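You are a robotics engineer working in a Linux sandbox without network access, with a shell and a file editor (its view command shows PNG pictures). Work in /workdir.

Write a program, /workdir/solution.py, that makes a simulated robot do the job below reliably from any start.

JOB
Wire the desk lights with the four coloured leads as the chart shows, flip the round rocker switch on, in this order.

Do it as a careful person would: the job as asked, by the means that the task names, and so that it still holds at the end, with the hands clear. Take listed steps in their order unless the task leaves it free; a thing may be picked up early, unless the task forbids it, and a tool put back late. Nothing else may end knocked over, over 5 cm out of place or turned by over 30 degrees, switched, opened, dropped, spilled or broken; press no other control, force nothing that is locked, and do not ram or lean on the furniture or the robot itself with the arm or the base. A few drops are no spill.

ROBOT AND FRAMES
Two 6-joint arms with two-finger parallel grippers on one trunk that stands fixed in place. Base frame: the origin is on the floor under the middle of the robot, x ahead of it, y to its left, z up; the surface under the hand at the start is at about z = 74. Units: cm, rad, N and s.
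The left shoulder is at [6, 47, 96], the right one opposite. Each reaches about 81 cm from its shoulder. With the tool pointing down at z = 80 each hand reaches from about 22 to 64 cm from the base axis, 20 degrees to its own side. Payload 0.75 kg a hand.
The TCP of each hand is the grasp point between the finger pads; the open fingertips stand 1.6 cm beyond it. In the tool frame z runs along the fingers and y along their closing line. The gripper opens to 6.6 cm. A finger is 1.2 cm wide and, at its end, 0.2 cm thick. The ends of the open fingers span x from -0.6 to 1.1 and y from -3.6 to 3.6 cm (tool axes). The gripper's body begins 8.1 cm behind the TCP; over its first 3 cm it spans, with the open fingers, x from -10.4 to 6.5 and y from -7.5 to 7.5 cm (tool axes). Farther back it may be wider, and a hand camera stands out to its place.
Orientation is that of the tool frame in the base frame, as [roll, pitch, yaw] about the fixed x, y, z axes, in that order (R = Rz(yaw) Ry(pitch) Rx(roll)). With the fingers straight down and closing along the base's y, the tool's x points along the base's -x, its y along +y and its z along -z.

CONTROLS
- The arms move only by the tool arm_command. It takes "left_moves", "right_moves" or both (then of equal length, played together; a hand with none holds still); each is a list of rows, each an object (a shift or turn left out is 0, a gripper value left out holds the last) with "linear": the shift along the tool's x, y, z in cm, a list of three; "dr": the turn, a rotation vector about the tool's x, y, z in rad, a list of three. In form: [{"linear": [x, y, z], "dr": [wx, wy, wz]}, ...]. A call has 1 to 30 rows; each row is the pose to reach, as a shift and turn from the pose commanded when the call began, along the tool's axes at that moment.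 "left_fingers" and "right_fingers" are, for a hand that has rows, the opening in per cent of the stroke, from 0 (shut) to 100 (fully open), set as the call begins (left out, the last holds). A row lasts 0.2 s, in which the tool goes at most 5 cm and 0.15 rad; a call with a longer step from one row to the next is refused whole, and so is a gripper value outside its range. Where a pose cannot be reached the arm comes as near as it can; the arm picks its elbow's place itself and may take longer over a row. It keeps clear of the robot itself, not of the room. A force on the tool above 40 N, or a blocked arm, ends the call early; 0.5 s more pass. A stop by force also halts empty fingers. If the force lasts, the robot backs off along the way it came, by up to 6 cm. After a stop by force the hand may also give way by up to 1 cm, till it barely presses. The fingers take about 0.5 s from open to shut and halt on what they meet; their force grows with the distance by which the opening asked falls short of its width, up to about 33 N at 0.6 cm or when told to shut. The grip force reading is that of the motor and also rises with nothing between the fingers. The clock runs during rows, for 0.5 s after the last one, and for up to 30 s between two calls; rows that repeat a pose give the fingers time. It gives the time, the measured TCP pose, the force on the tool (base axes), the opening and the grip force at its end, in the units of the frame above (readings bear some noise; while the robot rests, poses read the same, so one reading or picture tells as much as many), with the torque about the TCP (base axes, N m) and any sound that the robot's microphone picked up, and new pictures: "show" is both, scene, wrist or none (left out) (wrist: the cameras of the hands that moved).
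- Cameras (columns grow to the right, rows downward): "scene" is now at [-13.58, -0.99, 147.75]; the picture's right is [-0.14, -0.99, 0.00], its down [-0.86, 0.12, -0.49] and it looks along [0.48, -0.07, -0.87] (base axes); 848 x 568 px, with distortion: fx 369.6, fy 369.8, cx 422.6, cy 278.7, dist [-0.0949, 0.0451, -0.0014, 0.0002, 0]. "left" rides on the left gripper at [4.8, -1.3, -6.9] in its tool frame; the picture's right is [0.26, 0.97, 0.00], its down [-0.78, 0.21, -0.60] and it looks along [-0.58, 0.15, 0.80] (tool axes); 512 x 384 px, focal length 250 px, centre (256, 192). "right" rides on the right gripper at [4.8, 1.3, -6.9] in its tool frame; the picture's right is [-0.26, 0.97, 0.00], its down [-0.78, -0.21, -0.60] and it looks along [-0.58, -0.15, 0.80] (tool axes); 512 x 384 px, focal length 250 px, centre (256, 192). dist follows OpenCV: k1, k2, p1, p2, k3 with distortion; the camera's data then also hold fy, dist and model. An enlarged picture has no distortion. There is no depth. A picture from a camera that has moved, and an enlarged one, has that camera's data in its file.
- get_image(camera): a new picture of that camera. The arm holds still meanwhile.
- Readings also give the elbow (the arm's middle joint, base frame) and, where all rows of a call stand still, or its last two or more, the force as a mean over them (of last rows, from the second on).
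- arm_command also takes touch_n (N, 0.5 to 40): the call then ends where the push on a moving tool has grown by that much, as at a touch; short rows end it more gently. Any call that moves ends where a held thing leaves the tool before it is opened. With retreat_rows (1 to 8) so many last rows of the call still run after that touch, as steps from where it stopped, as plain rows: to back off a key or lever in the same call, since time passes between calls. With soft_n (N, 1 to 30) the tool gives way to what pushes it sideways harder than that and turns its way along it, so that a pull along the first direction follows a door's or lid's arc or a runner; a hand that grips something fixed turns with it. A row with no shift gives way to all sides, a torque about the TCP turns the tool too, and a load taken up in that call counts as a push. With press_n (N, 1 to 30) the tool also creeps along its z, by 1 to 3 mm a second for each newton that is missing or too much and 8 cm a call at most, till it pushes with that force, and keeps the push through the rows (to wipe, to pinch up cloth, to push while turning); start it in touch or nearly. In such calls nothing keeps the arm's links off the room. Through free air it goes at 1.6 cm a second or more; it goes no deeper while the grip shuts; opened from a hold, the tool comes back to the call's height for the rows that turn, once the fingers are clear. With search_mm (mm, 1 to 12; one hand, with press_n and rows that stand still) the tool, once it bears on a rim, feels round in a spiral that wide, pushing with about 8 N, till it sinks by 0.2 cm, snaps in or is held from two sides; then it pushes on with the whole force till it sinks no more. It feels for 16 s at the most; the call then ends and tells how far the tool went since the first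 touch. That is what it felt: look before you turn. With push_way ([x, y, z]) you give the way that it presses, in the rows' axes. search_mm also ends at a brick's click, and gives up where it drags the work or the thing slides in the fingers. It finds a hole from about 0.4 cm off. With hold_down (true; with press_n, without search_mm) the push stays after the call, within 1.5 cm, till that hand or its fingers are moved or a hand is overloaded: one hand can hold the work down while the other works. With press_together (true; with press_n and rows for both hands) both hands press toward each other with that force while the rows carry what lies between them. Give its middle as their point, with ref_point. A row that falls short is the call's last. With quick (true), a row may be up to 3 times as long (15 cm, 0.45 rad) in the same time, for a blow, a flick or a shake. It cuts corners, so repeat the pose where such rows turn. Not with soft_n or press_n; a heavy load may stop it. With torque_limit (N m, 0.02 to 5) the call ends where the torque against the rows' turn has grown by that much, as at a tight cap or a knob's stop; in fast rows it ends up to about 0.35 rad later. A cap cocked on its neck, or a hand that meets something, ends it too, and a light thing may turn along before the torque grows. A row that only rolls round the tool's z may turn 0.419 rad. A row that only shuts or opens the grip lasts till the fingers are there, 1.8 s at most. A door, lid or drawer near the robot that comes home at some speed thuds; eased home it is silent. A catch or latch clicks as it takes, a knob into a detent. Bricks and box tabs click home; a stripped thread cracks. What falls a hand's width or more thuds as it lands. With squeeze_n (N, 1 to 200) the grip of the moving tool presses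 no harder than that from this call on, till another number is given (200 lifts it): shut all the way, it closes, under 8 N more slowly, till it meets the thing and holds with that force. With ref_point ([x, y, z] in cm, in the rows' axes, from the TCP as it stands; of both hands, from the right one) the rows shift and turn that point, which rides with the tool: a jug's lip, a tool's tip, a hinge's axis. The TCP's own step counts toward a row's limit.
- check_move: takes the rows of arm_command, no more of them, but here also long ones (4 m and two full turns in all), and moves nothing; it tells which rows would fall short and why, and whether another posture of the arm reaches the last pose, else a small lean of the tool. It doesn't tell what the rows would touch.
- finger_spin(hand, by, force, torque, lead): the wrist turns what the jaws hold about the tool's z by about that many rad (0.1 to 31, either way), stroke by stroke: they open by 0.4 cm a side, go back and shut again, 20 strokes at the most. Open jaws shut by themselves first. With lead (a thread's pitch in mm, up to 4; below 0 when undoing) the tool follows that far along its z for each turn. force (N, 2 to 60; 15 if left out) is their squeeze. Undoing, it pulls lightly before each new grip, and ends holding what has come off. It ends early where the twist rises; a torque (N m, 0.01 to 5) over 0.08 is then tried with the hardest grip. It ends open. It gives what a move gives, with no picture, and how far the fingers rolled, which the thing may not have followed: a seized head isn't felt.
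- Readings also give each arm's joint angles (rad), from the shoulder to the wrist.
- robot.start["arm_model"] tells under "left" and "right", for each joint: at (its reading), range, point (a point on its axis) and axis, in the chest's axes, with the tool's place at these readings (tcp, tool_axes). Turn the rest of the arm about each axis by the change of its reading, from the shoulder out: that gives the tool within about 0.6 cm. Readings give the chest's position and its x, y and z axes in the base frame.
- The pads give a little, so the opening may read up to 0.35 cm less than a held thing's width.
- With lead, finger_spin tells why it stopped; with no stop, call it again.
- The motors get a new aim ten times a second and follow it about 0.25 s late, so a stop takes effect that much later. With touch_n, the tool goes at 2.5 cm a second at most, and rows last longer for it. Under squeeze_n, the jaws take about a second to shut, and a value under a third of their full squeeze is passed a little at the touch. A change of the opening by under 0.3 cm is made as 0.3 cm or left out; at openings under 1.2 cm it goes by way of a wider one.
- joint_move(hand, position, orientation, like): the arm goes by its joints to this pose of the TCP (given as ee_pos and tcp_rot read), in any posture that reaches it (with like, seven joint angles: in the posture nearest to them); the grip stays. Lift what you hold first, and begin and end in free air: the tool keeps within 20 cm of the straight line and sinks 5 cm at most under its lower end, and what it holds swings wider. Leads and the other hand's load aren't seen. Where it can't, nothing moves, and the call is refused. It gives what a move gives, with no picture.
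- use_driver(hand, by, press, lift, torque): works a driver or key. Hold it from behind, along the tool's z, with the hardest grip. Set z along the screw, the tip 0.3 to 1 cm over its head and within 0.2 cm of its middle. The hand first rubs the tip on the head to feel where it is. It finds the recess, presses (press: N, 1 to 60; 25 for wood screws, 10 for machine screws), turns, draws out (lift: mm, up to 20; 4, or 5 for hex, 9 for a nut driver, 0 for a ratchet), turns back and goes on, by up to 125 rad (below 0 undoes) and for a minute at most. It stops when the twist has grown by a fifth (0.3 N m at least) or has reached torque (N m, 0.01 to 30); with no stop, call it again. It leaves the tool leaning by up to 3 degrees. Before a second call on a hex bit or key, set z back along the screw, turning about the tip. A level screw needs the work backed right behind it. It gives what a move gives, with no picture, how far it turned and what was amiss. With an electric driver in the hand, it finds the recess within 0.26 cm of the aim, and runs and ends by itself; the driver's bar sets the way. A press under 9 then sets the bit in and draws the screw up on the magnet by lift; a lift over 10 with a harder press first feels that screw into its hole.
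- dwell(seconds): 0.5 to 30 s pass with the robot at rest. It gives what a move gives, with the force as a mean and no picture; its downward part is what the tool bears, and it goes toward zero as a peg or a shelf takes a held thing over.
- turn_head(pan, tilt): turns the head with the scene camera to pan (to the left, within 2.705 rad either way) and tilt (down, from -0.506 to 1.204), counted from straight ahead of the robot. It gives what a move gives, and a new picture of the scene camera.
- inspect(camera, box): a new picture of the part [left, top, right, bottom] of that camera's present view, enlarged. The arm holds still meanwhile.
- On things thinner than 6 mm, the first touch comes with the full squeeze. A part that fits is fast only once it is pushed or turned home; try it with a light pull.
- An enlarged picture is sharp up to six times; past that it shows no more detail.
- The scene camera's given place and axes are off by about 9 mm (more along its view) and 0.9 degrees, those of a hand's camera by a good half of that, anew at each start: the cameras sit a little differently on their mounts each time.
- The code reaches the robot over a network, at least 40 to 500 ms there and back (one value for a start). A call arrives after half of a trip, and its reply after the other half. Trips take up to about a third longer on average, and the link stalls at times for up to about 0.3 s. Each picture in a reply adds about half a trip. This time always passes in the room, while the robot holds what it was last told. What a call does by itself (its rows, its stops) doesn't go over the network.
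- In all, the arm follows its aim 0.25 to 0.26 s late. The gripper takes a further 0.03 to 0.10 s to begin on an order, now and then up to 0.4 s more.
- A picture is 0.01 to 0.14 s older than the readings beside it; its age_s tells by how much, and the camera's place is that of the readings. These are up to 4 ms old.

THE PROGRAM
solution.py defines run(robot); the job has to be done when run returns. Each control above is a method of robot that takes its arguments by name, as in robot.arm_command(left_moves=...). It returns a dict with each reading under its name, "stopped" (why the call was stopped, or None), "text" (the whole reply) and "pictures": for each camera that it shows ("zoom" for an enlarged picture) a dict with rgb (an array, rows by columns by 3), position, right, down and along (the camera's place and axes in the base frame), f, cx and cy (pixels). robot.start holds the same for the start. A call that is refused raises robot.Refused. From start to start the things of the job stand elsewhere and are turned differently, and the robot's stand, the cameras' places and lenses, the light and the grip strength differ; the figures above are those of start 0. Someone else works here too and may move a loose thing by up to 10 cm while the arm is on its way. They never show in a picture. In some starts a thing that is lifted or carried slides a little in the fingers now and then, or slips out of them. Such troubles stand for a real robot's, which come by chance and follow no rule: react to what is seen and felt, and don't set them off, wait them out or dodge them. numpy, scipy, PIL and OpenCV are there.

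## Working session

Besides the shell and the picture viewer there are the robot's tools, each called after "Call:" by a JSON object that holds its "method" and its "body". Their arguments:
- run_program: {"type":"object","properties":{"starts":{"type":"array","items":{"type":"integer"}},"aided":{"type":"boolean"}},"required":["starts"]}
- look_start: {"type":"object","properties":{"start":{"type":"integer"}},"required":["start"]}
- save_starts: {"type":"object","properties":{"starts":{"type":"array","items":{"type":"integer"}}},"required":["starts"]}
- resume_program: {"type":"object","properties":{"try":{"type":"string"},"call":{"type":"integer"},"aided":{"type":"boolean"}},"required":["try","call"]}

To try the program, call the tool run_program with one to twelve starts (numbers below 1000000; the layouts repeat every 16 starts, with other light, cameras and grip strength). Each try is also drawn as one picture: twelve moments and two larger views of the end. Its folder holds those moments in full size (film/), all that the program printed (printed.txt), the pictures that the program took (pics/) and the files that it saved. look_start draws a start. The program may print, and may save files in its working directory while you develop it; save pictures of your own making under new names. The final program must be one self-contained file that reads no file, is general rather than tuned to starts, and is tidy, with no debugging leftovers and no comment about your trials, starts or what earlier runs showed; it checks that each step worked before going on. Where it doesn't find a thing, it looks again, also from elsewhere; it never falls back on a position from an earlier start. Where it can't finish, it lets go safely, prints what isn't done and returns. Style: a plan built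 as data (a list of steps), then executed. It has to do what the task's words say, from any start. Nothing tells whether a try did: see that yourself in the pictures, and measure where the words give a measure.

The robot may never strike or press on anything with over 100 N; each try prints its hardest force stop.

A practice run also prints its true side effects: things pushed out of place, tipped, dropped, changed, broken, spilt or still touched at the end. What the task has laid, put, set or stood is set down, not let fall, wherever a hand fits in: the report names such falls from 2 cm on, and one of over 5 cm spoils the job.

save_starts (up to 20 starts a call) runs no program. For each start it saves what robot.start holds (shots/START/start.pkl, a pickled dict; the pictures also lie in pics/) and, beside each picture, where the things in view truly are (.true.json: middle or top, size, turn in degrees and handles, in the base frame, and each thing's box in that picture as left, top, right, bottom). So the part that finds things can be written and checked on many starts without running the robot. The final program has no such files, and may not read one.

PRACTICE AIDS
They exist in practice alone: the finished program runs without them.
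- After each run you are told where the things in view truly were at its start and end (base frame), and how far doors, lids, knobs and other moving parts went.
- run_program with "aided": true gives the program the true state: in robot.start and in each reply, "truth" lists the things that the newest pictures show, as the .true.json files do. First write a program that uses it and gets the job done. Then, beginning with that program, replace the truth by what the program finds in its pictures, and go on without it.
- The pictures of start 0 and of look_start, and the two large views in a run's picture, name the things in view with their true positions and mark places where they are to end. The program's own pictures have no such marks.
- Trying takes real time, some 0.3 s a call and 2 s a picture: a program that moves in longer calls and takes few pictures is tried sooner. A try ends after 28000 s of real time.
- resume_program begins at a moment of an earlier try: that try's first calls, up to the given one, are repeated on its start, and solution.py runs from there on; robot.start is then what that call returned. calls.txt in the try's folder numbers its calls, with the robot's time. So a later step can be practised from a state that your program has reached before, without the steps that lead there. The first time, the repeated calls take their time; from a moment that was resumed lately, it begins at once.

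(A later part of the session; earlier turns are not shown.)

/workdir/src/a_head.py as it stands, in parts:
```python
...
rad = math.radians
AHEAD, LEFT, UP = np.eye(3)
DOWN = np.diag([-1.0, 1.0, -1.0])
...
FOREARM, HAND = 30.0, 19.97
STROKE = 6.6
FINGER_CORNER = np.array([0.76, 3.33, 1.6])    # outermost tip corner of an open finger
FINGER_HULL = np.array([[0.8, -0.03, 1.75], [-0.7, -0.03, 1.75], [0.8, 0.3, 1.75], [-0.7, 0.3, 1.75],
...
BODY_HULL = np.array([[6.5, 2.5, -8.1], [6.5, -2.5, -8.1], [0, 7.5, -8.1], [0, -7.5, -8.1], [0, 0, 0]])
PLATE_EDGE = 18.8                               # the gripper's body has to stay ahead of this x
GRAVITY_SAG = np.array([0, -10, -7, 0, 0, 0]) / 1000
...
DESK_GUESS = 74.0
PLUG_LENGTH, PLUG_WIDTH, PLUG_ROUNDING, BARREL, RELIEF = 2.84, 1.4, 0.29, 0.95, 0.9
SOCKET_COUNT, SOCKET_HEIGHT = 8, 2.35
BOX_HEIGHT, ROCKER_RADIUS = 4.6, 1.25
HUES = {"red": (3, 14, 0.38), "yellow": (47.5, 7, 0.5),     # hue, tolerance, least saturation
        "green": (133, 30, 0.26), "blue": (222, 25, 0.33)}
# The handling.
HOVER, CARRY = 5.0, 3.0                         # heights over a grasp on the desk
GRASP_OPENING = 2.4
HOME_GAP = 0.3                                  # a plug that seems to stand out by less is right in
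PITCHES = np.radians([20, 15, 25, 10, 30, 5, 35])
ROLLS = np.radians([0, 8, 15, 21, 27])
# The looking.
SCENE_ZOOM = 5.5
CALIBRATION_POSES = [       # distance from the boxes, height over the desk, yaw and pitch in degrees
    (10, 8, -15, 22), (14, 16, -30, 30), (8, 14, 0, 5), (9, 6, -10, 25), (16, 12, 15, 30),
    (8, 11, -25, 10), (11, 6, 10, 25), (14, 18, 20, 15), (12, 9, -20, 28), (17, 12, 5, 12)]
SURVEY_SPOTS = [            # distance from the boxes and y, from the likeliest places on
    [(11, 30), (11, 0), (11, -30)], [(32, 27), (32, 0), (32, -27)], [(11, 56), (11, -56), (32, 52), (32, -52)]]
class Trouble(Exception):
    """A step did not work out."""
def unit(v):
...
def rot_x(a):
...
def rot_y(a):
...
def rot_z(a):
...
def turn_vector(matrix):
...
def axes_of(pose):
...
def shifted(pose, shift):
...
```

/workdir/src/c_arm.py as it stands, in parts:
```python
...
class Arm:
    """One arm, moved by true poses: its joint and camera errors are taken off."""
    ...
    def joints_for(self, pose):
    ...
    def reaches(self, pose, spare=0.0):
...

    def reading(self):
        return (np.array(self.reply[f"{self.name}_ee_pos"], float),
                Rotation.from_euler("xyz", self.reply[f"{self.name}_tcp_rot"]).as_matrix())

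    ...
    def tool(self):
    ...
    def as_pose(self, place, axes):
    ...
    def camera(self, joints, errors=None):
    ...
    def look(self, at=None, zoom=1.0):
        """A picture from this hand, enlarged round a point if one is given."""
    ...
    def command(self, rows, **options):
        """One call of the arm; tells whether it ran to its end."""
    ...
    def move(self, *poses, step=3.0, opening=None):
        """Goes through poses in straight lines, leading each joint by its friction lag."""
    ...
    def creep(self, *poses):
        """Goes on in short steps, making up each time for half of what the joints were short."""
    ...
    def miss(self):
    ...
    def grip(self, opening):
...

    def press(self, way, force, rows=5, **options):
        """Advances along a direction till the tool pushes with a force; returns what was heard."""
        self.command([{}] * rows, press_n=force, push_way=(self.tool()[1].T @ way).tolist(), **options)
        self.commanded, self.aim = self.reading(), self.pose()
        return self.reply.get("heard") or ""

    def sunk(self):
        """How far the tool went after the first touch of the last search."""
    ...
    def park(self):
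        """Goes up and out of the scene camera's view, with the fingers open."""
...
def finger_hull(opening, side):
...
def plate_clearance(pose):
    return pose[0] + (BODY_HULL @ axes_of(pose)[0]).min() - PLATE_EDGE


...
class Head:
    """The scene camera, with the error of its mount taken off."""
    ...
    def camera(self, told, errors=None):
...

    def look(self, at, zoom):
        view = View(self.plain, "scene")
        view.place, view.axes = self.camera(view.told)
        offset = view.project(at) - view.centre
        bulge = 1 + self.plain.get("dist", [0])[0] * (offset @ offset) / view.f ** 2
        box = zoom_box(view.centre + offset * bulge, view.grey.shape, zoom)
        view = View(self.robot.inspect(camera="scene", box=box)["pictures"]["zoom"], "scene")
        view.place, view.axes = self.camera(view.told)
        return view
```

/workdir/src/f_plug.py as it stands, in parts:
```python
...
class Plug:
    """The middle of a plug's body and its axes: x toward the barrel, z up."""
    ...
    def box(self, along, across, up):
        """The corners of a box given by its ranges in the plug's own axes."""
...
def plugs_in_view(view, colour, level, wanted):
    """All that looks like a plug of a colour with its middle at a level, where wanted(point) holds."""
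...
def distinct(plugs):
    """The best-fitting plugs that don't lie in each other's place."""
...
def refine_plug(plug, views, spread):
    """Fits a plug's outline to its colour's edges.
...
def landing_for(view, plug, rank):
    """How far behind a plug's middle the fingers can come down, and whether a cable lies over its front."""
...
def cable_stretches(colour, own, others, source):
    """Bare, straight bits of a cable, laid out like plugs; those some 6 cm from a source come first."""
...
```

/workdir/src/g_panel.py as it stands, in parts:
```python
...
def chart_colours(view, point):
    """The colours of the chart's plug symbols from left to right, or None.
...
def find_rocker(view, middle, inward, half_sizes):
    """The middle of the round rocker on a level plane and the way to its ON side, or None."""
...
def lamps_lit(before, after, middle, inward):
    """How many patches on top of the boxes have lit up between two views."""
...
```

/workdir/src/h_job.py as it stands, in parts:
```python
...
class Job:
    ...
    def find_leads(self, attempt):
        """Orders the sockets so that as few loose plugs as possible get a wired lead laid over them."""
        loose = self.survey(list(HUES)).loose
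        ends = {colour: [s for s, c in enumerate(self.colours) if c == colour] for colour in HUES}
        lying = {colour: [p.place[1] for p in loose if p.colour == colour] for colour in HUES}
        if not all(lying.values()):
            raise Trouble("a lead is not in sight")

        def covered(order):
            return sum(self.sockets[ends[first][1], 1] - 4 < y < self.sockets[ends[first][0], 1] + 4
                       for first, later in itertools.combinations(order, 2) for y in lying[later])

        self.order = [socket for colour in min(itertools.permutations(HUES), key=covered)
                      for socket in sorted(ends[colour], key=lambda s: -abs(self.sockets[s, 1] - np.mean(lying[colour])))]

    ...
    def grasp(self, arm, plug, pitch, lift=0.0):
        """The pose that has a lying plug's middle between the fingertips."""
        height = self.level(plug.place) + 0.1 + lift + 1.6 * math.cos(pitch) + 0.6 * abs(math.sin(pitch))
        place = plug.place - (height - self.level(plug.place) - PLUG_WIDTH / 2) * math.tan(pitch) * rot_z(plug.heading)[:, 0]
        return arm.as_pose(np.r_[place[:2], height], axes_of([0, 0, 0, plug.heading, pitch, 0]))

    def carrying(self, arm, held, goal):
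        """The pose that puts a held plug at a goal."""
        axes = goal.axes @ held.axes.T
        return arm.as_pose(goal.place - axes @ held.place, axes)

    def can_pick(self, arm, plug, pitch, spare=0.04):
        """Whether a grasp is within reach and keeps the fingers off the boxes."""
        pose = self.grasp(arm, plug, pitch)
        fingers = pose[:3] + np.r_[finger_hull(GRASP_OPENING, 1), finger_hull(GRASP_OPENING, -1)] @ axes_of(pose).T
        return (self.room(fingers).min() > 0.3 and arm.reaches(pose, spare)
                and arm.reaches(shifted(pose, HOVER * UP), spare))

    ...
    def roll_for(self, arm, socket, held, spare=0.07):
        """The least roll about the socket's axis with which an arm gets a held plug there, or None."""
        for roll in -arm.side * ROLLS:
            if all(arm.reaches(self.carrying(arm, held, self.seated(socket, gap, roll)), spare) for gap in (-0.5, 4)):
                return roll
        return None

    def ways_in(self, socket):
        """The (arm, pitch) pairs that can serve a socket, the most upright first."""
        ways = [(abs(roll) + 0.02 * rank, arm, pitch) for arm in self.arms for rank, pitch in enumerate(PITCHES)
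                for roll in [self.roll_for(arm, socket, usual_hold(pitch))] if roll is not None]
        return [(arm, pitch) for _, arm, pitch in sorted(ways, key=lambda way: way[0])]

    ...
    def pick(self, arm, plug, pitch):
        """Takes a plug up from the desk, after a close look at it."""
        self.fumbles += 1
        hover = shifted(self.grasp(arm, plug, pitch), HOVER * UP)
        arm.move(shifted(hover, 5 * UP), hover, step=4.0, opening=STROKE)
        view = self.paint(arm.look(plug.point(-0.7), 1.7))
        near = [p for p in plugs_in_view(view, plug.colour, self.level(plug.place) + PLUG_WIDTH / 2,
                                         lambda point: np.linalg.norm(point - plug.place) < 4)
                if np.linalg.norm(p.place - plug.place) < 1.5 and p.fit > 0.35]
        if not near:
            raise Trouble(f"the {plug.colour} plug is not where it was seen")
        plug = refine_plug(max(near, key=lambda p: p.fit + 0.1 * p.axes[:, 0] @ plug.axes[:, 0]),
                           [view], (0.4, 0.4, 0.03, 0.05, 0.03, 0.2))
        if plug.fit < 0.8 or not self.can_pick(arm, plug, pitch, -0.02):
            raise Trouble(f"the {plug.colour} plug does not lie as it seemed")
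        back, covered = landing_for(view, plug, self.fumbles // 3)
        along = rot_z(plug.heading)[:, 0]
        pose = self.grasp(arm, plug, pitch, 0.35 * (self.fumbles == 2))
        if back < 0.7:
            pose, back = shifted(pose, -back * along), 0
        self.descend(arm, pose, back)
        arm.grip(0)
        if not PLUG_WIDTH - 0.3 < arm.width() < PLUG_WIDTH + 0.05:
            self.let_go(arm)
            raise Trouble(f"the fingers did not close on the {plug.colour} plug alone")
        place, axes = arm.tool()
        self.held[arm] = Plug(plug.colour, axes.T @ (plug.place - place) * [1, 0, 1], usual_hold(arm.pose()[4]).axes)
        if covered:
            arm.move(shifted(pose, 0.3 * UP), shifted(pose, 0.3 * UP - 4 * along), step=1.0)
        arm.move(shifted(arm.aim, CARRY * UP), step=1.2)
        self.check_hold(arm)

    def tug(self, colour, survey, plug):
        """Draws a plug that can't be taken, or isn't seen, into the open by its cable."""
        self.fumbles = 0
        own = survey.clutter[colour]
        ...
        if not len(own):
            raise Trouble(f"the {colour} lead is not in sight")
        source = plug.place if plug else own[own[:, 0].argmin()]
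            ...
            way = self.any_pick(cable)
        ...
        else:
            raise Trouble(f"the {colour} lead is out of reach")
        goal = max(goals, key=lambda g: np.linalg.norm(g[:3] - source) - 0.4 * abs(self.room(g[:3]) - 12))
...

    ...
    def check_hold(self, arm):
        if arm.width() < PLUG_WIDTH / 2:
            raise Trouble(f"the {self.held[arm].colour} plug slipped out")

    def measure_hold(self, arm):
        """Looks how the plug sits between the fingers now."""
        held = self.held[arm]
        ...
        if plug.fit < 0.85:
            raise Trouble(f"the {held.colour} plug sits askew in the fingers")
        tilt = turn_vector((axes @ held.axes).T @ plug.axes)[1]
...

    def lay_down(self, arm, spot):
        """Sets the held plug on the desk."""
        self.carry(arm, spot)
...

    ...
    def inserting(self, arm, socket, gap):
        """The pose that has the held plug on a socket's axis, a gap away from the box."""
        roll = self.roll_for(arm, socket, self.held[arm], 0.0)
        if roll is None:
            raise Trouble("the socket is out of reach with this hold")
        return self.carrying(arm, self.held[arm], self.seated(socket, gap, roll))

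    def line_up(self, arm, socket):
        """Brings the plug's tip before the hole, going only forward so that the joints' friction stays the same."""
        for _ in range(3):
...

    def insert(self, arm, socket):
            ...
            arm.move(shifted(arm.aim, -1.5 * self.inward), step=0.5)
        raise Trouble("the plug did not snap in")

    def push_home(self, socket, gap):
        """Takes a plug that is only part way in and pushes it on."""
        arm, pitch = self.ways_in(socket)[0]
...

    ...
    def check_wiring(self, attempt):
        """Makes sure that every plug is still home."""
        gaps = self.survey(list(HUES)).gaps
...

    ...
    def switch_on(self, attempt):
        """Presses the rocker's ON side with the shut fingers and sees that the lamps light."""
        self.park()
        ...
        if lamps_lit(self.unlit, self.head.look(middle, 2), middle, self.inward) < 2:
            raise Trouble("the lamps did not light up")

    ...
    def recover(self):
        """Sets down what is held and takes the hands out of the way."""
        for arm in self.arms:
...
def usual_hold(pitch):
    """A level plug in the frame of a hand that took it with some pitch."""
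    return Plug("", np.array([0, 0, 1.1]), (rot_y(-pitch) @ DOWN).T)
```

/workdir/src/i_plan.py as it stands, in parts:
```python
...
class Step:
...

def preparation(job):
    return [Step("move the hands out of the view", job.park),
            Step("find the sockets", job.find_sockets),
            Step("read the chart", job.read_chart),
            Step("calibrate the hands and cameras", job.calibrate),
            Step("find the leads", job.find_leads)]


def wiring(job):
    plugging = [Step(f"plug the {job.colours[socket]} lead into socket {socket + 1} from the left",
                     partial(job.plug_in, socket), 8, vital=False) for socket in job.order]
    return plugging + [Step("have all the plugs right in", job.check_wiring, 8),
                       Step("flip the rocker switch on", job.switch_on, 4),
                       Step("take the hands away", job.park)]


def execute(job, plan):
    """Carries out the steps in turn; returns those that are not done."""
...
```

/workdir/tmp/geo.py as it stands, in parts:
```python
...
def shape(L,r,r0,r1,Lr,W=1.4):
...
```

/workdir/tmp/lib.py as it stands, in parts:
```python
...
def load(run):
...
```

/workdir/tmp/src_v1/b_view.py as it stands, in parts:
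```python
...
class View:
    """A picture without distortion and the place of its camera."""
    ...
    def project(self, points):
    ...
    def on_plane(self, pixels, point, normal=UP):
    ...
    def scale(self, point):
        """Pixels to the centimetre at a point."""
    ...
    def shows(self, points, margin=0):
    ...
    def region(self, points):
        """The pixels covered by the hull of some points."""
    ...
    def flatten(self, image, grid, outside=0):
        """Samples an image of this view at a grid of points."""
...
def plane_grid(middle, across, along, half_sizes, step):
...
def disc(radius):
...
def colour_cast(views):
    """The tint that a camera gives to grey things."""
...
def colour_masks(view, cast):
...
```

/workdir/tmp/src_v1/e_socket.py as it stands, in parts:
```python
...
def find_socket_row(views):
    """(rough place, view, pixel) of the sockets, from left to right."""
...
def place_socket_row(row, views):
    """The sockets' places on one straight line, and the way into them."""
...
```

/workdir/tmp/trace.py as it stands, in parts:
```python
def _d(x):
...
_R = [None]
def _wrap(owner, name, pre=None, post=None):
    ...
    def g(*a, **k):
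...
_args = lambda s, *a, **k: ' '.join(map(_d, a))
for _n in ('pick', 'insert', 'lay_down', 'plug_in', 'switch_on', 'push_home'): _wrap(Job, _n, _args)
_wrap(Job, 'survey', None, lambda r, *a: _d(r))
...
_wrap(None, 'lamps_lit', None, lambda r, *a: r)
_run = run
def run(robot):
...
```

```bash
cd /workdir && cat > tmp/t15.py <<'E'
exec(open('/workdir/tmp/lib.py').read())
from scipy.sparse.csgraph import dijkstra
S=pickle.load(open('tmp/initial.pkl','rb'))
for L in (0,1,3,5,11,13,15):
    V=[View(p,'scene') for p in S[L]]; cast=colour_cast(V); out={}
    grid=plane_grid(np.array([36,0,74.4]),-LEFT,-AHEAD,(50,17),0.1)
    for c in HUES:
        m=np.zeros(grid.shape[:2],np.uint8)
        for v in V[::-1]:
            s=v.shows(grid,2); m[s]=v.flatten(colour_masks(v,cast)[c].astype(np.uint8),grid)[s]
        m=cv2.morphologyEx(m,cv2.MORPH_CLOSE,disc(6)); m=cv2.dilate(m,disc(1))
        n,lab,st,_=cv2.connectedComponentsWithStats(m); P=np.argwhere(lab==1+st[1:,4].argmax())*0.1
        G=KDTree(P).sparse_distance_matrix(KDTree(P),0.55).tocsr(); d=dijkstra(G,indices=0); d=dijkstra(G,indices=d.argmax()); out[c]=round(d.max(),1)
    print(L,round(V[0].f/5.5),out)
print([round(pickle.load(open(f'shots/{s}/start.pkl','rb'))['pictures']['scene']['f']) for s in range(16)])
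E
python3 tmp/t15.py
```

```text
0 358 {'red': np.float64(54.3), 'yellow': np.float64(31.5), 'green': np.float64(23.9), 'blue': np.float64(54.2)}
1 342 {'red': np.float64(56.7), 'yellow': np.float64(56.8), 'green': np.float64(32.2), 'blue': np.float64(56.7)}
3 389 {'red': np.float64(55.3), 'yellow': np.float64(21.8), 'green': np.float64(21.7), 'blue': np.float64(26.9)}
5 363 {'red': np.float64(53.8), 'yellow': np.float64(29.1), 'green': np.float64(21.3), 'blue': np.float64(52.9)}
11 358 {'red': np.float64(55.8), 'yellow': np.float64(25.0), 'green': np.float64(55.7), 'blue': np.float64(27.4)}
13 354 {'red': np.float64(29.0), 'yellow': np.float64(55.1), 'green': np.float64(54.6), 'blue': np.float64(54.7)}
15 400 {'red': np.float64(54.8), 'yellow': np.float64(55.0), 'green': np.float64(18.7), 'blue': np.float64(55.1)}
[370, 353, 442, 403, 411, 374, 439, 376, 347, 378, 416, 370, 344, 365, 418, 412]
```

```bash
cd /workdir && cp -r src tmp/src_v2 && rm src/h_job.py && git mv src/i_plan.py src/j_plan.py 2>/dev/null || mv src/i_plan.py src/j_plan.py
cat > src/h_desk.py <<'E'
# --------------------------------------------------------------------------- the desk

@dataclass
class Survey:
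    """What the cameras show of the leads."""
    loose: list         # plugs that lie on the desk
    gaps: dict          # for each socket with its plug in it, how far that stands out
    cables: dict        # for each colour, points of the desk that its lead covers

    def others(self, colour):
        return np.concatenate([points for name, points in self.cables.items() if name != colour] + [np.zeros((1, 3))])


class Desk:
    """Finds out where the sockets, the leads and the switch are."""

    def __init__(self, arms, head):
        self.arms, self.head = arms, head
        self.casts = {}
        self.scouting, self.row = [], []
        self.colours = self.sockets = self.inward = None

    def paint(self, view):
        view.masks = colour_masks(view, self.casts[view.camera])
        return view

    def clear_view(self, attempt=0):
        for arm in self.arms:
            arm.park()

    def find_sockets(self, attempt):
        self.head.face(0.0, 0.85 - 0.05 * attempt)
        ahead, side = [(53, 0), (47, 9), (61, -9)][attempt % 3]
        self.scouting = [self.head.look(np.array([ahead, side + y, DESK_GUESS + SOCKET_HEIGHT]), CLOSE_SPAN)
                         for y in (30, -2, -34, 62, -66)[:5 if attempt else 3]]
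        self.casts["scene"] = colour_cast(self.scouting)
        self.row = find_socket_row(self.scouting)
        if len(self.row) != SOCKET_COUNT:
            raise Trouble(f"{len(self.row)} sockets seen")

    def read_chart(self, attempt):
        point = np.mean([spot[0] for spot in self.row], axis=0) + [15, (0, 12, -12)[attempt % 3], 11]
        view = self.paint(self.head.look(point, 76 if attempt else 60))
        self.colours = chart_colours(view, point)
        if self.colours is None:
            raise Trouble("the chart's plug symbols were not made out")
        self.scouting.append(view)

    def calibrate(self, attempt):
        """Has each hand look over its half of the boxes, and works out where the hands truly are."""
        views = list(self.scouting)
        for arm, (end, *_) in zip(self.arms, (self.row[0], self.row[-1])):
            stations = CALIBRATION_POSES if attempt % 2 == 0 else CALIBRATION_POSES[::-1]
            for y, (back, height, yaw, pitch) in zip(np.linspace(end[1], -3 * arm.side, len(stations)), stations):
                arm.move(np.array([end[0] - back, y, DESK_GUESS + height, rad(yaw) * arm.side, rad(pitch), 0]),
                         opening=STROKE)
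                views.append(arm.look())
            arm.park()
            self.casts[arm.name] = colour_cast(views[-len(stations):])
        support = calibrate(self.arms, self.head, views)
        if min(support.get(name, 0) for name in self.casts) < 50:
            raise Trouble("too few features agree between the cameras")
        self.sockets, self.inward = place_socket_row(self.row, views)

    def ends(self, colour):
        """The two sockets of a lead, the left one first."""
        return [socket for socket, name in enumerate(self.colours) if name == colour]

    def level(self, point):
        """The desk's height near a point."""
        return np.interp(point[1], self.sockets[::-1, 1], self.sockets[::-1, 2]) - SOCKET_HEIGHT

    def room(self, point):
        """How far a point is in front of the boxes."""
        return (self.sockets.mean(0) - point) @ self.inward

    def lying(self, colour, back, y):
        """A plug on the desk that points at the boxes from some way in front of them."""
        place = np.array([self.sockets[:, 0].mean() - back, y, 0])
        return Plug(colour, place + (self.level(place) + PLUG_WIDTH / 2) * UP, np.eye(3))

    def seated(self, socket, gap=0.0, roll=0.0):
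        """A plug on a socket's axis, its body a gap away from the box."""
        return Plug(self.colours[socket], self.sockets[socket] - (PLUG_LENGTH / 2 + gap) * self.inward,
                    rot_z(math.atan2(self.inward[1], self.inward[0])) @ rot_x(roll))

    def views(self):
        """Yields more and more views of the desk: from the head first, then from the hands."""
        self.clear_view()
        face, _, level = self.sockets.mean(0) - SOCKET_HEIGHT * UP
        for spots in SURVEY_SPOTS:
            yield [self.head.look(np.array([face - back, y, level]), CLOSE_SPAN) for back, y in spots]
        for arm in self.arms:
            views = []
            for y in (30, 8):
                arm.move(np.array([29, y * arm.side, level + 15, 0, rad(-25), 0]), step=4.0)
                views.append(arm.look())
            arm.park()
            yield views

    def survey(self, colours):
        """Looks the desk over for the plugs of some colours; widens the search where one is missing."""
        middle, views, found = self.sockets.mean(0) - SOCKET_HEIGHT * UP, [], []
        for fresh in self.views():
            views += map(self.paint, fresh)
            found += [plug for view in fresh for colour in colours for plug in plugs_in_view(
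                view, colour, self.level(view.middle(middle)) + PLUG_WIDTH / 2, lambda p: self.room(p) > 0.5)]
            gaps = {socket: gap for colour in colours for socket in self.ends(colour)
                    if (gap := self.gap_at(socket, views)) is not None}
            loose = []
            for colour in colours:
                seated = [self.seated(socket, gaps[socket]) for socket in self.ends(colour) if socket in gaps]
                loose += distinct([p for p in found if p.colour == colour and p.fit > 0.4
                                   and not self.mistaken(p, seated, views[0])])[:2 - len(seated)]
            if len(loose) + len(gaps) == 2 * len(colours):
                break
        cables = {colour: np.concatenate([
            view.on_plane(np.argwhere(view.masks[colour])[::12, ::-1], middle + 0.3 * UP)
            for view in views if view.camera == "scene"]) for colour in HUES}
        return Survey(loose, gaps, {colour: points[(self.room(points) > 0) & (np.abs(points[:, 1]) < 62)]
                                    for colour, points in cables.items()})

    def mistaken(self, plug, seated, view):
        """Whether what seems to lie on the desk is really a plug in its socket, or part of a box."""
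        return self.room(plug.place) < 0.6 or any(
            np.linalg.norm(view.on_plane(view.project(other.place), plug.place) - plug.place) < 1.6
            for other in seated)

    def gap_at(self, socket, views):
        """How far the right plug stands out of a socket, or None if it is not in it."""
        guess = self.seated(socket, 0.15)
        views = [view for view in views if view.shows(guess.box((-2.4, 1.5), (-1, 1), (0,))).all()]
        front = guess.box((0.2, 0.9), (-0.4, 0.4), (0.2,))
        if not views or views[0].masks[guess.colour][views[0].region(front)].mean() < 0.3:
            return None
        plug = refine_plug(guess, views[:1], (0.5, 0.15, 0.02, 0.3, 0.03, 0.05))
        return self.room(plug.place) - PLUG_LENGTH / 2 if plug.fit > 0.7 else None

    def box_tops(self):
        """The middle of the top of the row of boxes."""
        return self.sockets.mean(0) + (BOX_HEIGHT - SOCKET_HEIGHT) * UP + 4 * self.inward

    def find_switch(self):
        for aside in (0, 25, -25):
            spot = self.box_tops() + aside * LEFT
            if found := find_rocker(self.head.look(spot, CLOSE_SPAN), spot, self.inward, (16, 4)):
                return found
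        raise Trouble("the rocker was not seen")


E
cat > src/i_job.py <<'E'
# --------------------------------------------------------------------------- the job

class Job:
    """Moves the leads and works the switch."""

    def __init__(self, robot):
        self.robot = robot
        self.arms = [Arm(robot, "left"), Arm(robot, "right")]
        self.desk = Desk(self.arms, Head(robot))
        self.order = []     # the colours in the order in which they are wired
        self.held = {}      # for each hand that holds one, the plug in the tool's frame
        self.fumbles = 0    # how often in a row the handling of a plug has failed
        self.unlit = None   # a view of the lamps from before the switch was touched

    # ----------------------------------------------------------------------- planning

    def choose_order(self, attempt):
        """Orders the leads so that few loose plugs, least of all those with far to go, get a lead laid over them."""
        loose = self.desk.survey(list(HUES)).loose
        if {plug.colour for plug in loose} != set(HUES):
            raise Trouble("a lead is not in sight")
        spans = {colour: self.desk.sockets[self.desk.ends(colour), 1] for colour in HUES}

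        def covered(order):
            return sum(20 + abs(plug.place[1] - spans[later].mean())
                       for first, later in itertools.combinations(order, 2) for plug in loose
                       if plug.colour == later and spans[first][1] - 4 < plug.place[1] < spans[first][0] + 4)

        self.order = min(itertools.permutations(HUES), key=covered)

    def grasp(self, arm, plug, pitch, lift=0.0):
        """The pose that has a lying plug's middle between the fingertips."""
        height = 0.1 + lift + 1.6 * math.cos(pitch) + 0.6 * abs(math.sin(pitch))
        place = plug.place - (height - PLUG_WIDTH / 2) * math.tan(pitch) * rot_z(plug.heading)[:, 0]
        place[2] = self.desk.level(place) + height
        return arm.as_pose(place, axes_of([0, 0, 0, plug.heading, pitch, 0]))

    def can_pick(self, arm, plug, pitch, spare=0.04):
        """Whether a grasp is within reach and keeps the fingers off the boxes."""
        pose = self.grasp(arm, plug, pitch)
        fingers = pose[:3] + np.r_[finger_hull(GRASP_OPENING, 1), finger_hull(GRASP_OPENING, -1)] @ axes_of(pose).T
        return (self.desk.room(fingers).min() > 0.3 and arm.reaches(pose, spare)
                and arm.reaches(shifted(pose, HOVER * UP), spare))

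    def way_to_pick(self, plug, ways=None):
        """The first of some (arm, pitch) pairs that can take a plug up, or None."""
        if ways is None:
            ways = [(arm, pitch) for pitch in np.r_[PITCHES, 0, -0.2, -0.4] for arm in self.arms]
        return next(((arm, pitch) for arm, pitch in ways if self.can_pick(arm, plug, pitch)), None)

    def roll_for(self, arm, socket, held, spare=0.07):
        """The least roll about the socket's axis with which an arm gets a held plug there, or None."""
        for roll in -arm.side * ROLLS:
            if all(arm.reaches(carrying(arm, held, self.desk.seated(socket, gap, roll)), spare) for gap in (-0.5, 4)):
                return roll
        return None

    def ways_in(self, socket):
        """The (arm, pitch) pairs that can serve a socket, the most upright first."""
        ways = [(abs(roll) + 0.02 * rank, arm, pitch) for arm in self.arms for rank, pitch in enumerate(PITCHES)
                if (roll := self.roll_for(arm, socket, usual_hold(pitch))) is not None and abs(roll) < rad(18)]
        if not ways:
            raise Trouble(f"socket {socket + 1} is out of reach")
        return [(arm, pitch) for _, arm, pitch in sorted(ways, key=lambda way: way[0])]

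    def free_spot(self, socket, clutter, cost, allowed):
        """A clear place from which a plug can be taken to a socket, even if it comes to lie a little off."""
        ways, tree = self.ways_in(socket), KDTree(clutter[:, :2])
        shoulder = ways[0][0].shoulder
        spots = [self.desk.lying(self.desk.colours[socket], back, y)
                 for back in np.arange(8, 25, 1.5) for y in np.arange(-48, 49, 1.5)]
        spots = [spot for spot in spots if np.linalg.norm((spot.place - shoulder)[:2]) < 60]
        spots.sort(key=lambda spot: cost(spot) - min(3.5, tree.query([spot.point(t)[:2] for t in (-2, 0, 2)])[0].min()))
        for margin in (3, 1.5, 0):
            for spot in spots:
                strays = [Plug(spot.colour, spot.place + margin * way, rot_z(heading))
                          for way, heading in ((unit((spot.place - shoulder) * [1, 1, 0]), 0.6),
                                               (unit((spot.place - shoulder) * [1, 1, 0]), -0.6), (-AHEAD, 0))]
                if allowed(spot) and all(self.way_to_pick(stray, ways) for stray in strays):
                    return spot
        raise Trouble("no clear place was found for the plug")

    # ----------------------------------------------------------------------- taking and carrying plugs

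    def descend(self, arm, pose, back=0.0):
        """Brings the part-open fingers down to a grasp, landing some way behind it, and shuts them."""
        axes = axes_of(pose)
        landing = shifted(pose, -back * rot_z(pose[3])[:, 0])
        arm.move(shifted(landing, -3.6 * axes[:, 2]), opening=GRASP_OPENING)
        arm.creep(*(shifted(landing, -height * axes[:, 2]) for height in (2.6, 1.7, 0)))
        if back:
            arm.move(pose, step=0.6)
        if arm.miss()[2] < -0.15:
            arm.creep(pose)
        arm.grip(0)

    def pick(self, arm, plug, pitch):
        """Takes a plug up from the desk, after a close look at it."""
        hover = shifted(self.grasp(arm, plug, pitch), HOVER * UP)
        arm.move(shifted(hover, 5 * UP), hover, step=4.0, opening=STROKE)
        view = self.desk.paint(arm.look(plug.point(-0.7), 1.7))
        near = [p for p in plugs_in_view(view, plug.colour, self.desk.level(plug.place) + PLUG_WIDTH / 2,
                                         lambda point: np.linalg.norm(point - plug.place) < 4)
                if np.linalg.norm(p.place - plug.place) < 1.5 and p.fit > 0.35]
        if not near:
            raise Trouble(f"the {plug.colour} plug is not where it was seen")
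        plug = refine_plug(max(near, key=lambda p: p.fit + 0.1 * p.axes[:, 0] @ plug.axes[:, 0]),
                           [view], (0.4, 0.4, 0.03, 0.05, 0.03, 0.2))
        if plug.fit < 0.8 or not self.can_pick(arm, plug, pitch, -0.02):
            raise Trouble(f"the {plug.colour} plug does not lie as it seemed")
        back, covered = landing_for(view, plug, self.fumbles // 2 % 3)
        along = rot_z(plug.heading)[:, 0]
        pose = self.grasp(arm, plug, pitch, 0.35 * (self.fumbles % 2))
        if back < 0.7:
            pose, back = shifted(pose, -back * along), 0
        self.descend(arm, pose, back)
        if not PLUG_WIDTH - 0.3 < arm.width() < PLUG_WIDTH + 0.05:
            self.let_go(arm)
            raise Trouble(f"the fingers did not close on the {plug.colour} plug alone")
        place, axes = arm.tool()
        self.held[arm] = Plug(plug.colour, axes.T @ (plug.place - place) * [1, 0, 1], usual_hold(arm.pose()[4]).axes)
        if covered:
            arm.move(shifted(pose, 0.3 * UP), shifted(pose, 0.3 * UP - 4 * along), step=1.0)
        arm.move(shifted(arm.aim, CARRY * UP), step=1.5)
        self.check_hold(arm)

    def check_hold(self, arm):
        if arm.width() < PLUG_WIDTH / 2:
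            raise Trouble(f"the {self.held[arm].colour} plug slipped out")

    def standoff(self, pose):
        """A pose moved to carrying height and away from the boxes and what is plugged into them."""
        rise = self.desk.level(pose) + 1.8 + CARRY - pose[2]
        return shifted(pose, rise * UP - max(0, 9 - self.desk.room(pose[:3])) * self.desk.inward)

    def carry(self, arm, pose):
        """Brings the held plug over to just above a pose."""
        end = self.standoff(pose)
        arm.move(self.standoff(arm.aim), end, shifted(pose, max(0, end[2] - 2 - pose[2]) * UP), step=2.5)
        self.check_hold(arm)

    def hoist(self, arm, over, tail, pose):
        """Lifts the held lead clear of the others, then lays it in a loop from its far plug's place to a pose."""
        start, end = arm.aim, self.standoff(pose)
        top = self.desk.level(tail) + LEAD_LENGTH + 5
        peak, drop = (arm.within_reach(np.r_[point[:2], top]) for point in (over, tail))
        arm.move(*(arm.aloft(point, start) for point in np.linspace(start[:3], peak, 16)[1:]), step=2.5)
        self.check_hold(arm)
        arm.move(*(arm.aloft(point, start) for point in np.linspace(peak, drop, 5)), step=1.5)
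        self.check_hold(arm)
        arm.move(*(arm.aloft(point, end) for point in laying_path(drop - 2 * UP, end[:3])), step=2.0)
        self.check_hold(arm)

    def lay_down(self, arm, spot):
        """Sets the held plug on the desk."""
        pose = carrying(arm, self.held[arm], spot)
        pose[2] = max(pose[2], self.grasp(arm, spot, pose[4])[2] - 0.05)
        self.carry(arm, pose)
        arm.creep(shifted(pose, 0.9 * UP), pose)
        self.let_go(arm)

    def let_go(self, arm):
        arm.grip(GRASP_OPENING)
        self.held.pop(arm, None)
        arm.move(shifted(arm.aim, -3 * axes_of(arm.aim)[:, 2]), step=1.0)

    def tug(self, colour, survey):
        """Draws a plug that can't be taken, or isn't seen, into the open by its cable."""
        own = survey.cables[colour][self.desk.room(survey.cables[colour]) > 4]
        if not len(own):
            raise Trouble(f"the {colour} lead is not in sight")
        source = survey.loose[0].place if survey.loose else own[own[:, 0].argmin()]
        tethers = self.desk.sockets[list(survey.gaps)]
        for stretch in cable_stretches(colour, own, survey.others(colour), source):
            if way := self.way_to_pick(stretch):
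                arm, pitch = way
                pose = self.grasp(arm, stretch, pitch)
                goals = [shifted(pose, 9 * rot_z(angle)[:, 0] + UP) for angle in np.radians(range(0, 360, 20))]
                goals = [goal for goal in goals if self.desk.room(goal[:3]) > 7 and arm.reaches(goal) and all(
                    np.linalg.norm(goal[:3] - t) < max(25, np.linalg.norm(pose[:3] - t)) for t in tethers)]
                if goals:
                    break
        else:
            raise Trouble(f"the {colour} lead is out of reach")
        goal = max(goals, key=lambda g: np.linalg.norm(g[:3] - source) - 0.4 * abs(self.desk.room(g[:3]) - 12))
        arm.move(shifted(pose, 10 * UP), shifted(pose, HOVER * UP), step=4.0)
        self.descend(arm, pose)
        arm.move(shifted(pose, UP), goal, shifted(goal, -0.8 * UP), step=1.2)
        self.let_go(arm)

    # ----------------------------------------------------------------------- plugging in

    def measure_hold(self, arm):
        """Looks how the plug sits between the fingers now."""
        held = self.held[arm]
        place, axes = arm.tool()
        view = self.desk.paint(arm.look(place + axes @ held.place, 2.4))
        fits = []
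        for ahead, tilt in ((0, 0), (0.5, 0), (-0.5, 0), (0, 0.3), (0, -0.3)):
            guess = Plug(held.colour, place + axes @ held.point(ahead), axes @ held.axes @ rot_y(tilt))
            fits.append(refine_plug(guess, [view], (0.3, 0.05, 0.15, 0.015, 0.15, 0.015)))
            if fits[-1].fit > 0.96:
                break
        plug = max(fits, key=lambda p: p.fit)
        if plug.fit < 0.85:
            raise Trouble(f"the {held.colour} plug sits askew in the fingers")
        tilt = turn_vector((axes @ held.axes).T @ plug.axes)[1]
        self.held[arm] = Plug(held.colour, axes.T @ (plug.place - place) * [1, 0, 1], held.axes @ rot_y(tilt))

    def inserting(self, arm, socket, gap):
        """The pose that has the held plug on a socket's axis, a gap away from the box."""
        roll = self.roll_for(arm, socket, self.held[arm], 0.0)
        if roll is None:
            raise Trouble("the socket is out of reach with this hold")
        return carrying(arm, self.held[arm], self.desk.seated(socket, gap, roll))

    def line_up(self, arm, socket):
        """Brings the plug's tip before the hole, going only forward so that the joints' friction stays the same."""
        for _ in range(3):
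            arm.move(self.inserting(arm, socket, 3), step=1.0)
            self.measure_hold(arm)
            arm.creep(*(self.inserting(arm, socket, BARREL + gap) for gap in (1.5, 1.05, 0.65, 0.3)))
            if np.linalg.norm(np.cross(arm.miss(), self.desk.inward)) < 0.15:
                break

    def work_in(self, arm, socket):
        """Pushes a plug that binds on into its socket, setting it straight and rocking it about its tip."""
        held = self.held[arm]
        askew = turn_vector(arm.tool()[1].T @ axes_of(self.inserting(arm, socket, 0)))
        rows = [{"dr": (min(1.5, 0.3 * k) * askew + 0.04 * held.axes @ [0, math.cos(k), math.sin(k)]).tolist()}
                for k in range(1, 20)]
        return arm.press(self.desk.inward, 25, rows, ref_point=held.point(PLUG_LENGTH / 2).tolist())

    def insert(self, arm, socket):
        """Feels the held plug into a socket and pushes it in till it snaps."""
        self.carry(arm, self.inserting(arm, socket, 4))
        for width in (4, 5, 7):
            self.line_up(arm, socket)
            sound = arm.press(self.desk.inward, 22, [{}] * 5, search_mm=width)
            if "snap" not in sound and arm.sunk() @ self.desk.inward > 0.14:
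                sound = self.work_in(arm, socket)
            if "snap" in sound:
                self.let_go(arm)
                return
            self.check_hold(arm)
            arm.move(shifted(arm.aim, -1.5 * self.desk.inward), step=0.5)
        raise Trouble("the plug did not snap in")

    def push_home(self, socket, gap):
        """Takes a plug that is only part way in and pushes it on."""
        arm, pitch = self.ways_in(socket)[0]
        held = usual_hold(pitch)
        pose = carrying(arm, held, self.desk.seated(socket, gap, self.roll_for(arm, socket, held)))
        arm.move(shifted(pose, 9 * UP - 3 * self.desk.inward), step=4.0)
        self.descend(arm, pose)
        self.held[arm] = Plug(self.desk.colours[socket], held.place, held.axes)
        self.work_in(arm, socket)
        self.let_go(arm)

    def lay_out(self, colour, survey):
        """Lifts a loose lead out from among the others and lays it before its sockets.

        The held plug goes straight into one of them if the same hand reaches that."""
        others, ends = survey.others(colour), self.desk.ends(colour)
        tree, choices = KDTree(others), []
        for plug in filter(self.way_to_pick, survey.loose):
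            direct = [(ways.index(way), way, socket) for socket in ends
                      if (way := self.way_to_pick(plug, ways := self.ways_in(socket)))]
            rank, way, socket = min(direct, key=lambda d: d[0], default=(20, self.way_to_pick(plug), None))
            crowding = len(tree.query_ball_point(plug.place, 2.2))
            choices.append((0.3 * rank + 0.15 * crowding - 20 * plug.fit, plug, way, socket))
        _, plug, (arm, pitch), socket = sorted(choices, key=lambda c: c[0])[self.fumbles // 2 % len(choices)]
        if socket is None:
            far = min(ends, key=lambda s: abs(self.desk.sockets[s, 1] - plug.place[1]))
            end = plug.place
        else:
            far, end = sum(ends) - socket, self.desk.sockets[socket]
        side = np.sign(self.desk.sockets[far, 1] - end[1])

        def cost(spot):
            span = side * (spot.place[1] - end[1])
            return (0.06 * np.linalg.norm(spot.place - self.desk.seated(far, 8).place)
                    + 0.15 * max(0, 22 - span) + 0.25 * max(0, span - 32))

        tail = self.free_spot(far, others, cost, lambda spot: arm.spans(spot.place + (LEAD_LENGTH + 5) * UP))
        self.pick(arm, plug, pitch)
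        self.hoist(arm, np.maximum(survey.cables[colour].mean(0), [30, -np.inf, 0]), tail.point(2),
                   carrying(arm, self.held[arm], plug) if socket is None else self.inserting(arm, socket, 4))
        if socket is None:
            self.lay_down(arm, plug)
        else:
            self.insert(arm, socket)

    def finish(self, socket, survey):
        """Takes a lead's second plug to its socket, or to where the hand that serves the socket gets it."""
        plug = survey.loose[0]
        if way := self.way_to_pick(plug, self.ways_in(socket)):
            self.pick(way[0], plug, way[1])
            self.insert(way[0], socket)
            return
        arm, pitch = self.way_to_pick(plug)
        own = survey.cables[plug.colour]
        clutter = np.r_[survey.others(plug.colour), own[np.linalg.norm(own - plug.place, axis=1) > 8]]
        tether = self.desk.seated(next(iter(survey.gaps)), 4).place

        def cost(spot):
            return (0.02 * np.linalg.norm(spot.place - plug.place)
                    + 0.2 * max(0, np.linalg.norm(spot.point(-6) - tether) - 30))

        spot = self.free_spot(socket, clutter, cost, lambda spot: self.can_pick(arm, spot, pitch))
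        self.pick(arm, plug, pitch)
        self.lay_down(arm, spot)

    def wire(self, colour, attempt):
        """Works on a lead till both of its plugs are seen to be right in."""
        for _ in range(6):
            survey = self.desk.survey([colour])
            empty = [socket for socket in self.desk.ends(colour) if socket not in survey.gaps]
            proud = [socket for socket, gap in survey.gaps.items() if gap > HOME_GAP]
            if not empty and not proud:
                return
            try:
                if proud:
                    self.push_home(proud[0], survey.gaps[proud[0]])
                elif self.fumbles > 3 or not any(map(self.way_to_pick, survey.loose)):
                    self.fumbles = 0
                    self.tug(colour, survey)
                elif len(empty) == 2:
                    self.lay_out(colour, survey)
                else:
                    self.finish(empty[0], survey)
            except Trouble:
                self.fumbles += 1
                raise
            self.fumbles = 0
        raise Trouble("its plugs are still not in")

    def check_wiring(self, attempt):
        """Makes sure that every plug is still home."""
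        gaps = self.desk.survey(list(HUES)).gaps
        for socket, colour in enumerate(self.desk.colours):
            if gaps.get(socket, math.inf) > HOME_GAP:
                self.wire(colour, attempt)
                raise Trouble(f"the plug of socket {socket + 1} was not right in")

    # ----------------------------------------------------------------------- the switch

    def switch_on(self, attempt):
        """Presses the rocker's ON side with the shut fingers and sees that the lamps light."""
        desk = self.desk
        desk.clear_view()
        self.unlit = self.unlit or desk.head.look(desk.box_tops(), WIDE_SPAN)
        centre, on_side = desk.find_switch()
        arm = self.arms[int(centre[1] < 0)]
        angles = np.r_[arm.bearing(centre), rad(36), 0]

        def pose(height):
            tip = centre + 0.5 * on_side + height * UP
            return np.r_[tip - axes_of(np.r_[0, 0, 0, angles]) @ [0.6, 0, 1.6], angles]

        arm.move(shifted(pose(8), -3 * desk.inward), pose(4), step=4.0, opening=STROKE)
        if close := find_rocker(arm.look(centre, 1.5), centre, desk.inward, (3, 3)):
            centre = close[0]
        arm.grip(0)
        arm.creep(pose(3.2), pose(2.4), pose(1.7))
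        arm.press(-UP, min(12 + 8 * attempt, 30), [{}] * 20)
        arm.move(pose(4), step=1.0)
        desk.clear_view()
        if lamps_lit(self.unlit, desk.head.look(desk.box_tops(), WIDE_SPAN), desk.box_tops(), desk.inward) < 2:
            raise Trouble("the lamps did not light up")

    # ----------------------------------------------------------------------- when something goes wrong

    def recover(self):
        """Sets down what is held and takes the hands out of the way."""
        for arm in self.arms:
            for attempt in range(4):
                try:
                    if arm in self.held and arm.width() > PLUG_WIDTH / 2 and attempt < 2:
                        back = np.clip(self.desk.room(arm.aim[:3]), 10, 17)
                        self.lay_down(arm, self.desk.lying(self.held[arm].colour, back, arm.aim[1]))
                    elif arm in self.held:
                        self.let_go(arm)
                    arm.park()
                    break
                except (Trouble, self.robot.Refused) as trouble:
                    print(f"Clearing the {arm.name} hand: {trouble}")


def usual_hold(pitch):
    """A level plug in the frame of a hand that took it with some pitch."""
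    return Plug("", np.array([0, 0, 1.1]), (rot_y(-pitch) @ DOWN).T)


def carrying(arm, held, goal):
    """The pose that puts a held plug at a goal."""
    axes = goal.axes @ held.axes.T
    return arm.as_pose(goal.place - axes @ held.place, axes)


def laying_path(top, end):
    """The hand's way down that lays a hanging lead in a loop, which bulges toward the robot."""
    t = np.linspace(0, 1, 25)[:, None]
    room = (min(top[0], end[0]) - LOOP_LIMIT) / 0.75
    for size in range(6, 70, 2):
        back, aside = min(size, room) * AHEAD, max(0, size - room) * np.sign(top[1] - end[1]) * LEFT
        path = ((1 - t) ** 3 * top + 3 * (1 - t) ** 2 * t * (top - back + aside)
                + 3 * (1 - t) * t ** 2 * (end - back - aside) + t ** 3 * end)
        laid = np.r_[0, np.cumsum(np.linalg.norm(np.diff(path[:, :2], axis=0), axis=1))]
        if laid[-1] > top[2] - end[2]:
            break
    path[:, 2] = top[2] + (end[2] - top[2]) * laid / laid[-1]
    return path


E
python3 - <<'E'
def edit(fn,*pairs):
    s=open(fn).read()
    for old,new in pairs:
        assert s.count(old)==1,(fn,old,s.count(old)); s=s.replace(old,new)
    open(fn,'w').write(s)
edit('src/a_head.py',
('SOCKET_COUNT, SOCKET_HEIGHT','LEAD_LENGTH = 55.0                              # from the middle of one plug to the tip of the other\nSOCKET_COUNT, SOCKET_HEIGHT'),
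('HOVER, CARRY = 5.0, 3.0 ','HOVER, CARRY = 5.0, 4.2 '),
('GRASP_OPENING = 2.4\n','GRASP_OPENING = 2.4\nLOOP_LIMIT = 22.0                               # the least x at which a cable is laid\n'),
('SCENE_ZOOM = 5.5\n','CLOSE_SPAN, WIDE_SPAN = 38.0, 105.0             # widths of the scene camera\'s enlarged pictures\n'),
('STROKE = 6.6\n','STROKE, SPAN = 6.6, 77.0                        # the gripper\'s, and the arm\'s from its shoulder\n'),
('the gripper\'s body has to stay ahead of this x','low down, the gripper\'s body has to stay ahead of this x'))
edit('src/c_arm.py',
('''    def look(self, at, zoom):
        view = View(self.plain, "scene")
        view.place, view.axes = self.camera(view.told)
''','''    def look(self, at, span):
        """An enlarged picture that shows a span of some centimetres round a point."""
        view = View(self.plain, "scene")
        view.place, view.axes = self.camera(view.told)
        zoom = max(1.0, view.grey.shape[1] / (span * view.scale(at)))
'''),
('''    return pose[0] + (BODY_HULL @ axes_of(pose)[0]).min() - PLATE_EDGE
''','''    return pose[0] + (BODY_HULL @ axes_of(pose)[0]).min() - PLATE_EDGE + 3 * max(0, pose[2] - 86)
'''),
('''    def reading(self):
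''','''    def bearing(self, point):
        return math.atan2(point[1] - self.shoulder[1], point[0] - self.shoulder[0])

    def spans(self, point):
        return np.linalg.norm(point - self.shoulder) < SPAN

    def within_reach(self, point):
        """A point high over the desk, moved toward the shoulder if it is too far from it."""
        while not self.spans(point):
            point = point + 0.5 * unit((self.shoulder - point) * [1, 1, 0])
        return point

    def aloft(self, point, low):
        """The pose at a point that is easiest on the wrist; nearing the height of a low pose, it turns into that."""
        poses = [np.r_[point, self.bearing(point), pitch, 0] for pitch in np.radians(range(0, 125, 3))]
        pose = min(poses, key=lambda p: abs(self.joints_for(p)[4] - 0.7) + 9 * (not self.reaches(p)))
        share = np.clip((point[2] - low[2] - np.array([0, 4, 0])) / [14, 22, 14], 0, 1)
        return np.r_[point, low[3:] + share * (pose[3:] - low[3:])]

    def reading(self):
'''),
('def press(self, way, force, rows=5, **options):','def press(self, way, force, rows, **options):'),
('self.command([{}] * rows, press_n','self.command(rows, press_n'))
s=open('src/j_plan.py').read()
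i=s.index('def preparation'); j=s.index('def execute')
s=s[:i]+'''def preparation(job):
    return [Step("move the hands out of the view", job.desk.clear_view),
            Step("find the sockets", job.desk.find_sockets),
            Step("read the chart", job.desk.read_chart),
            Step("calibrate the hands and cameras", job.desk.calibrate),
            Step("find the leads", job.choose_order)]


def wiring(job):
    return [*(Step(f"wire the {colour} lead", partial(job.wire, colour), 10, vital=False) for colour in job.order),
            Step("have all the plugs right in", job.check_wiring, 8),
            Step("flip the rocker switch on", job.switch_on, 4),
            Step("take the hands away", job.desk.clear_view)]


'''+s[j:]
open('src/j_plan.py','w').write(s)
s=open('tmp/trace.py').read()
i=s.index("for _n in ("); j=s.index("_run = run")
s=s[:i]+'''for _n in ('pick', 'insert', 'lay_down', 'switch_on', 'push_home'): _wrap(Job, _n, _args)
_wrap(Job, 'hoist', lambda s, a, o, t, p: f'{a.name} over {o[:2]} tail {t[:2]} end {p[:2]}')
_wrap(Desk, 'survey', None, lambda r, *a: _d(r))
_wrap(Job, 'choose_order', None, lambda r, s, *a: (s.order, s.desk.sockets[[0, -1]].ravel()))
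_wrap(None, 'calibrate', None, lambda r, *a: r)
_wrap(None, 'landing_for', None, lambda r, v, p, a: f'{_d(p)} {r[0]} {r[1]}')
_wrap(Job, 'measure_hold', None, lambda r, s, arm: f'{s.held[arm].place} pitch {np.degrees(math.atan2(s.held[arm].axes[2, 0], -s.held[arm].axes[0, 0])):.1f}')
_wrap(Arm, 'grip', None, lambda r, s, o: f'{o} width {s.width()} miss {s.miss()}')
_wrap(Arm, 'press', lambda s, *a, **k: f'{k.get("search_mm", "follow")} miss {s.miss()} pose {np.degrees(s.aim[3:]).round()}', lambda r, s, *a, **k: f"{r} went {s.sunk()} t {s.reply['time_s']}")
_wrap(Job, 'tug', lambda s, c, sv: c)
_wrap(None, 'lamps_lit', None, lambda r, *a: r)
class _Late(Exception): pass
_sv = Desk.survey
def _limited(s, c):
    if _R[0].t > LIMIT: raise _Late('time limit of the trial')
    return _sv(s, c)
Desk.survey = _limited; LIMIT = 1000
'''+s[j:]
open('tmp/trace.py','w').write(s)
E
./build.sh tmp/dev.py tmp/trace.py; python3 --version
cat > tmp/sim.py <<'E'
# kinematic dry run of planning and hoist paths
exec(open('/workdir/tmp/lib.py').read())
import json
class Kin:
    class Refused(Exception): pass
    def __init__(s,start): s.start=start
def make(x,y0):
    st=pickle.load(open('shots/0/start.pkl','rb')); job=Job(Kin(st)); d=job.desk
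    d.colours=('blue', 'blue', 'yellow', 'green', 'yellow', 'red', 'green', 'red'); d.inward=AHEAD
    d.sockets=np.array([[x,y0+y,76.4] for y in (35.4, 22.3, 17.5, 12.7, 3.2, -3.2, -17.0, -33.4)]); return job
if __name__=='__main__':
  for s in range(16):
    T=json.load(open(f'shots/{s}/pics/000_scene.true.json')); T=T if isinstance(T,list) else T['things']
    if s==0: print(T[1])
E
python3 tmp/sim.py
```

```text
1596 solution.py
Python 3.13.15
{'name': 'blue plug', 'centre': [41.8, -1.4, 74.7], 'size': [1.4, 1.4, 4.8], 'yaw': -92.0, 'tilt': 89, 'foot_top_z': [74.0, 75.4], 'box': [386, 219, 393, 236]}
```

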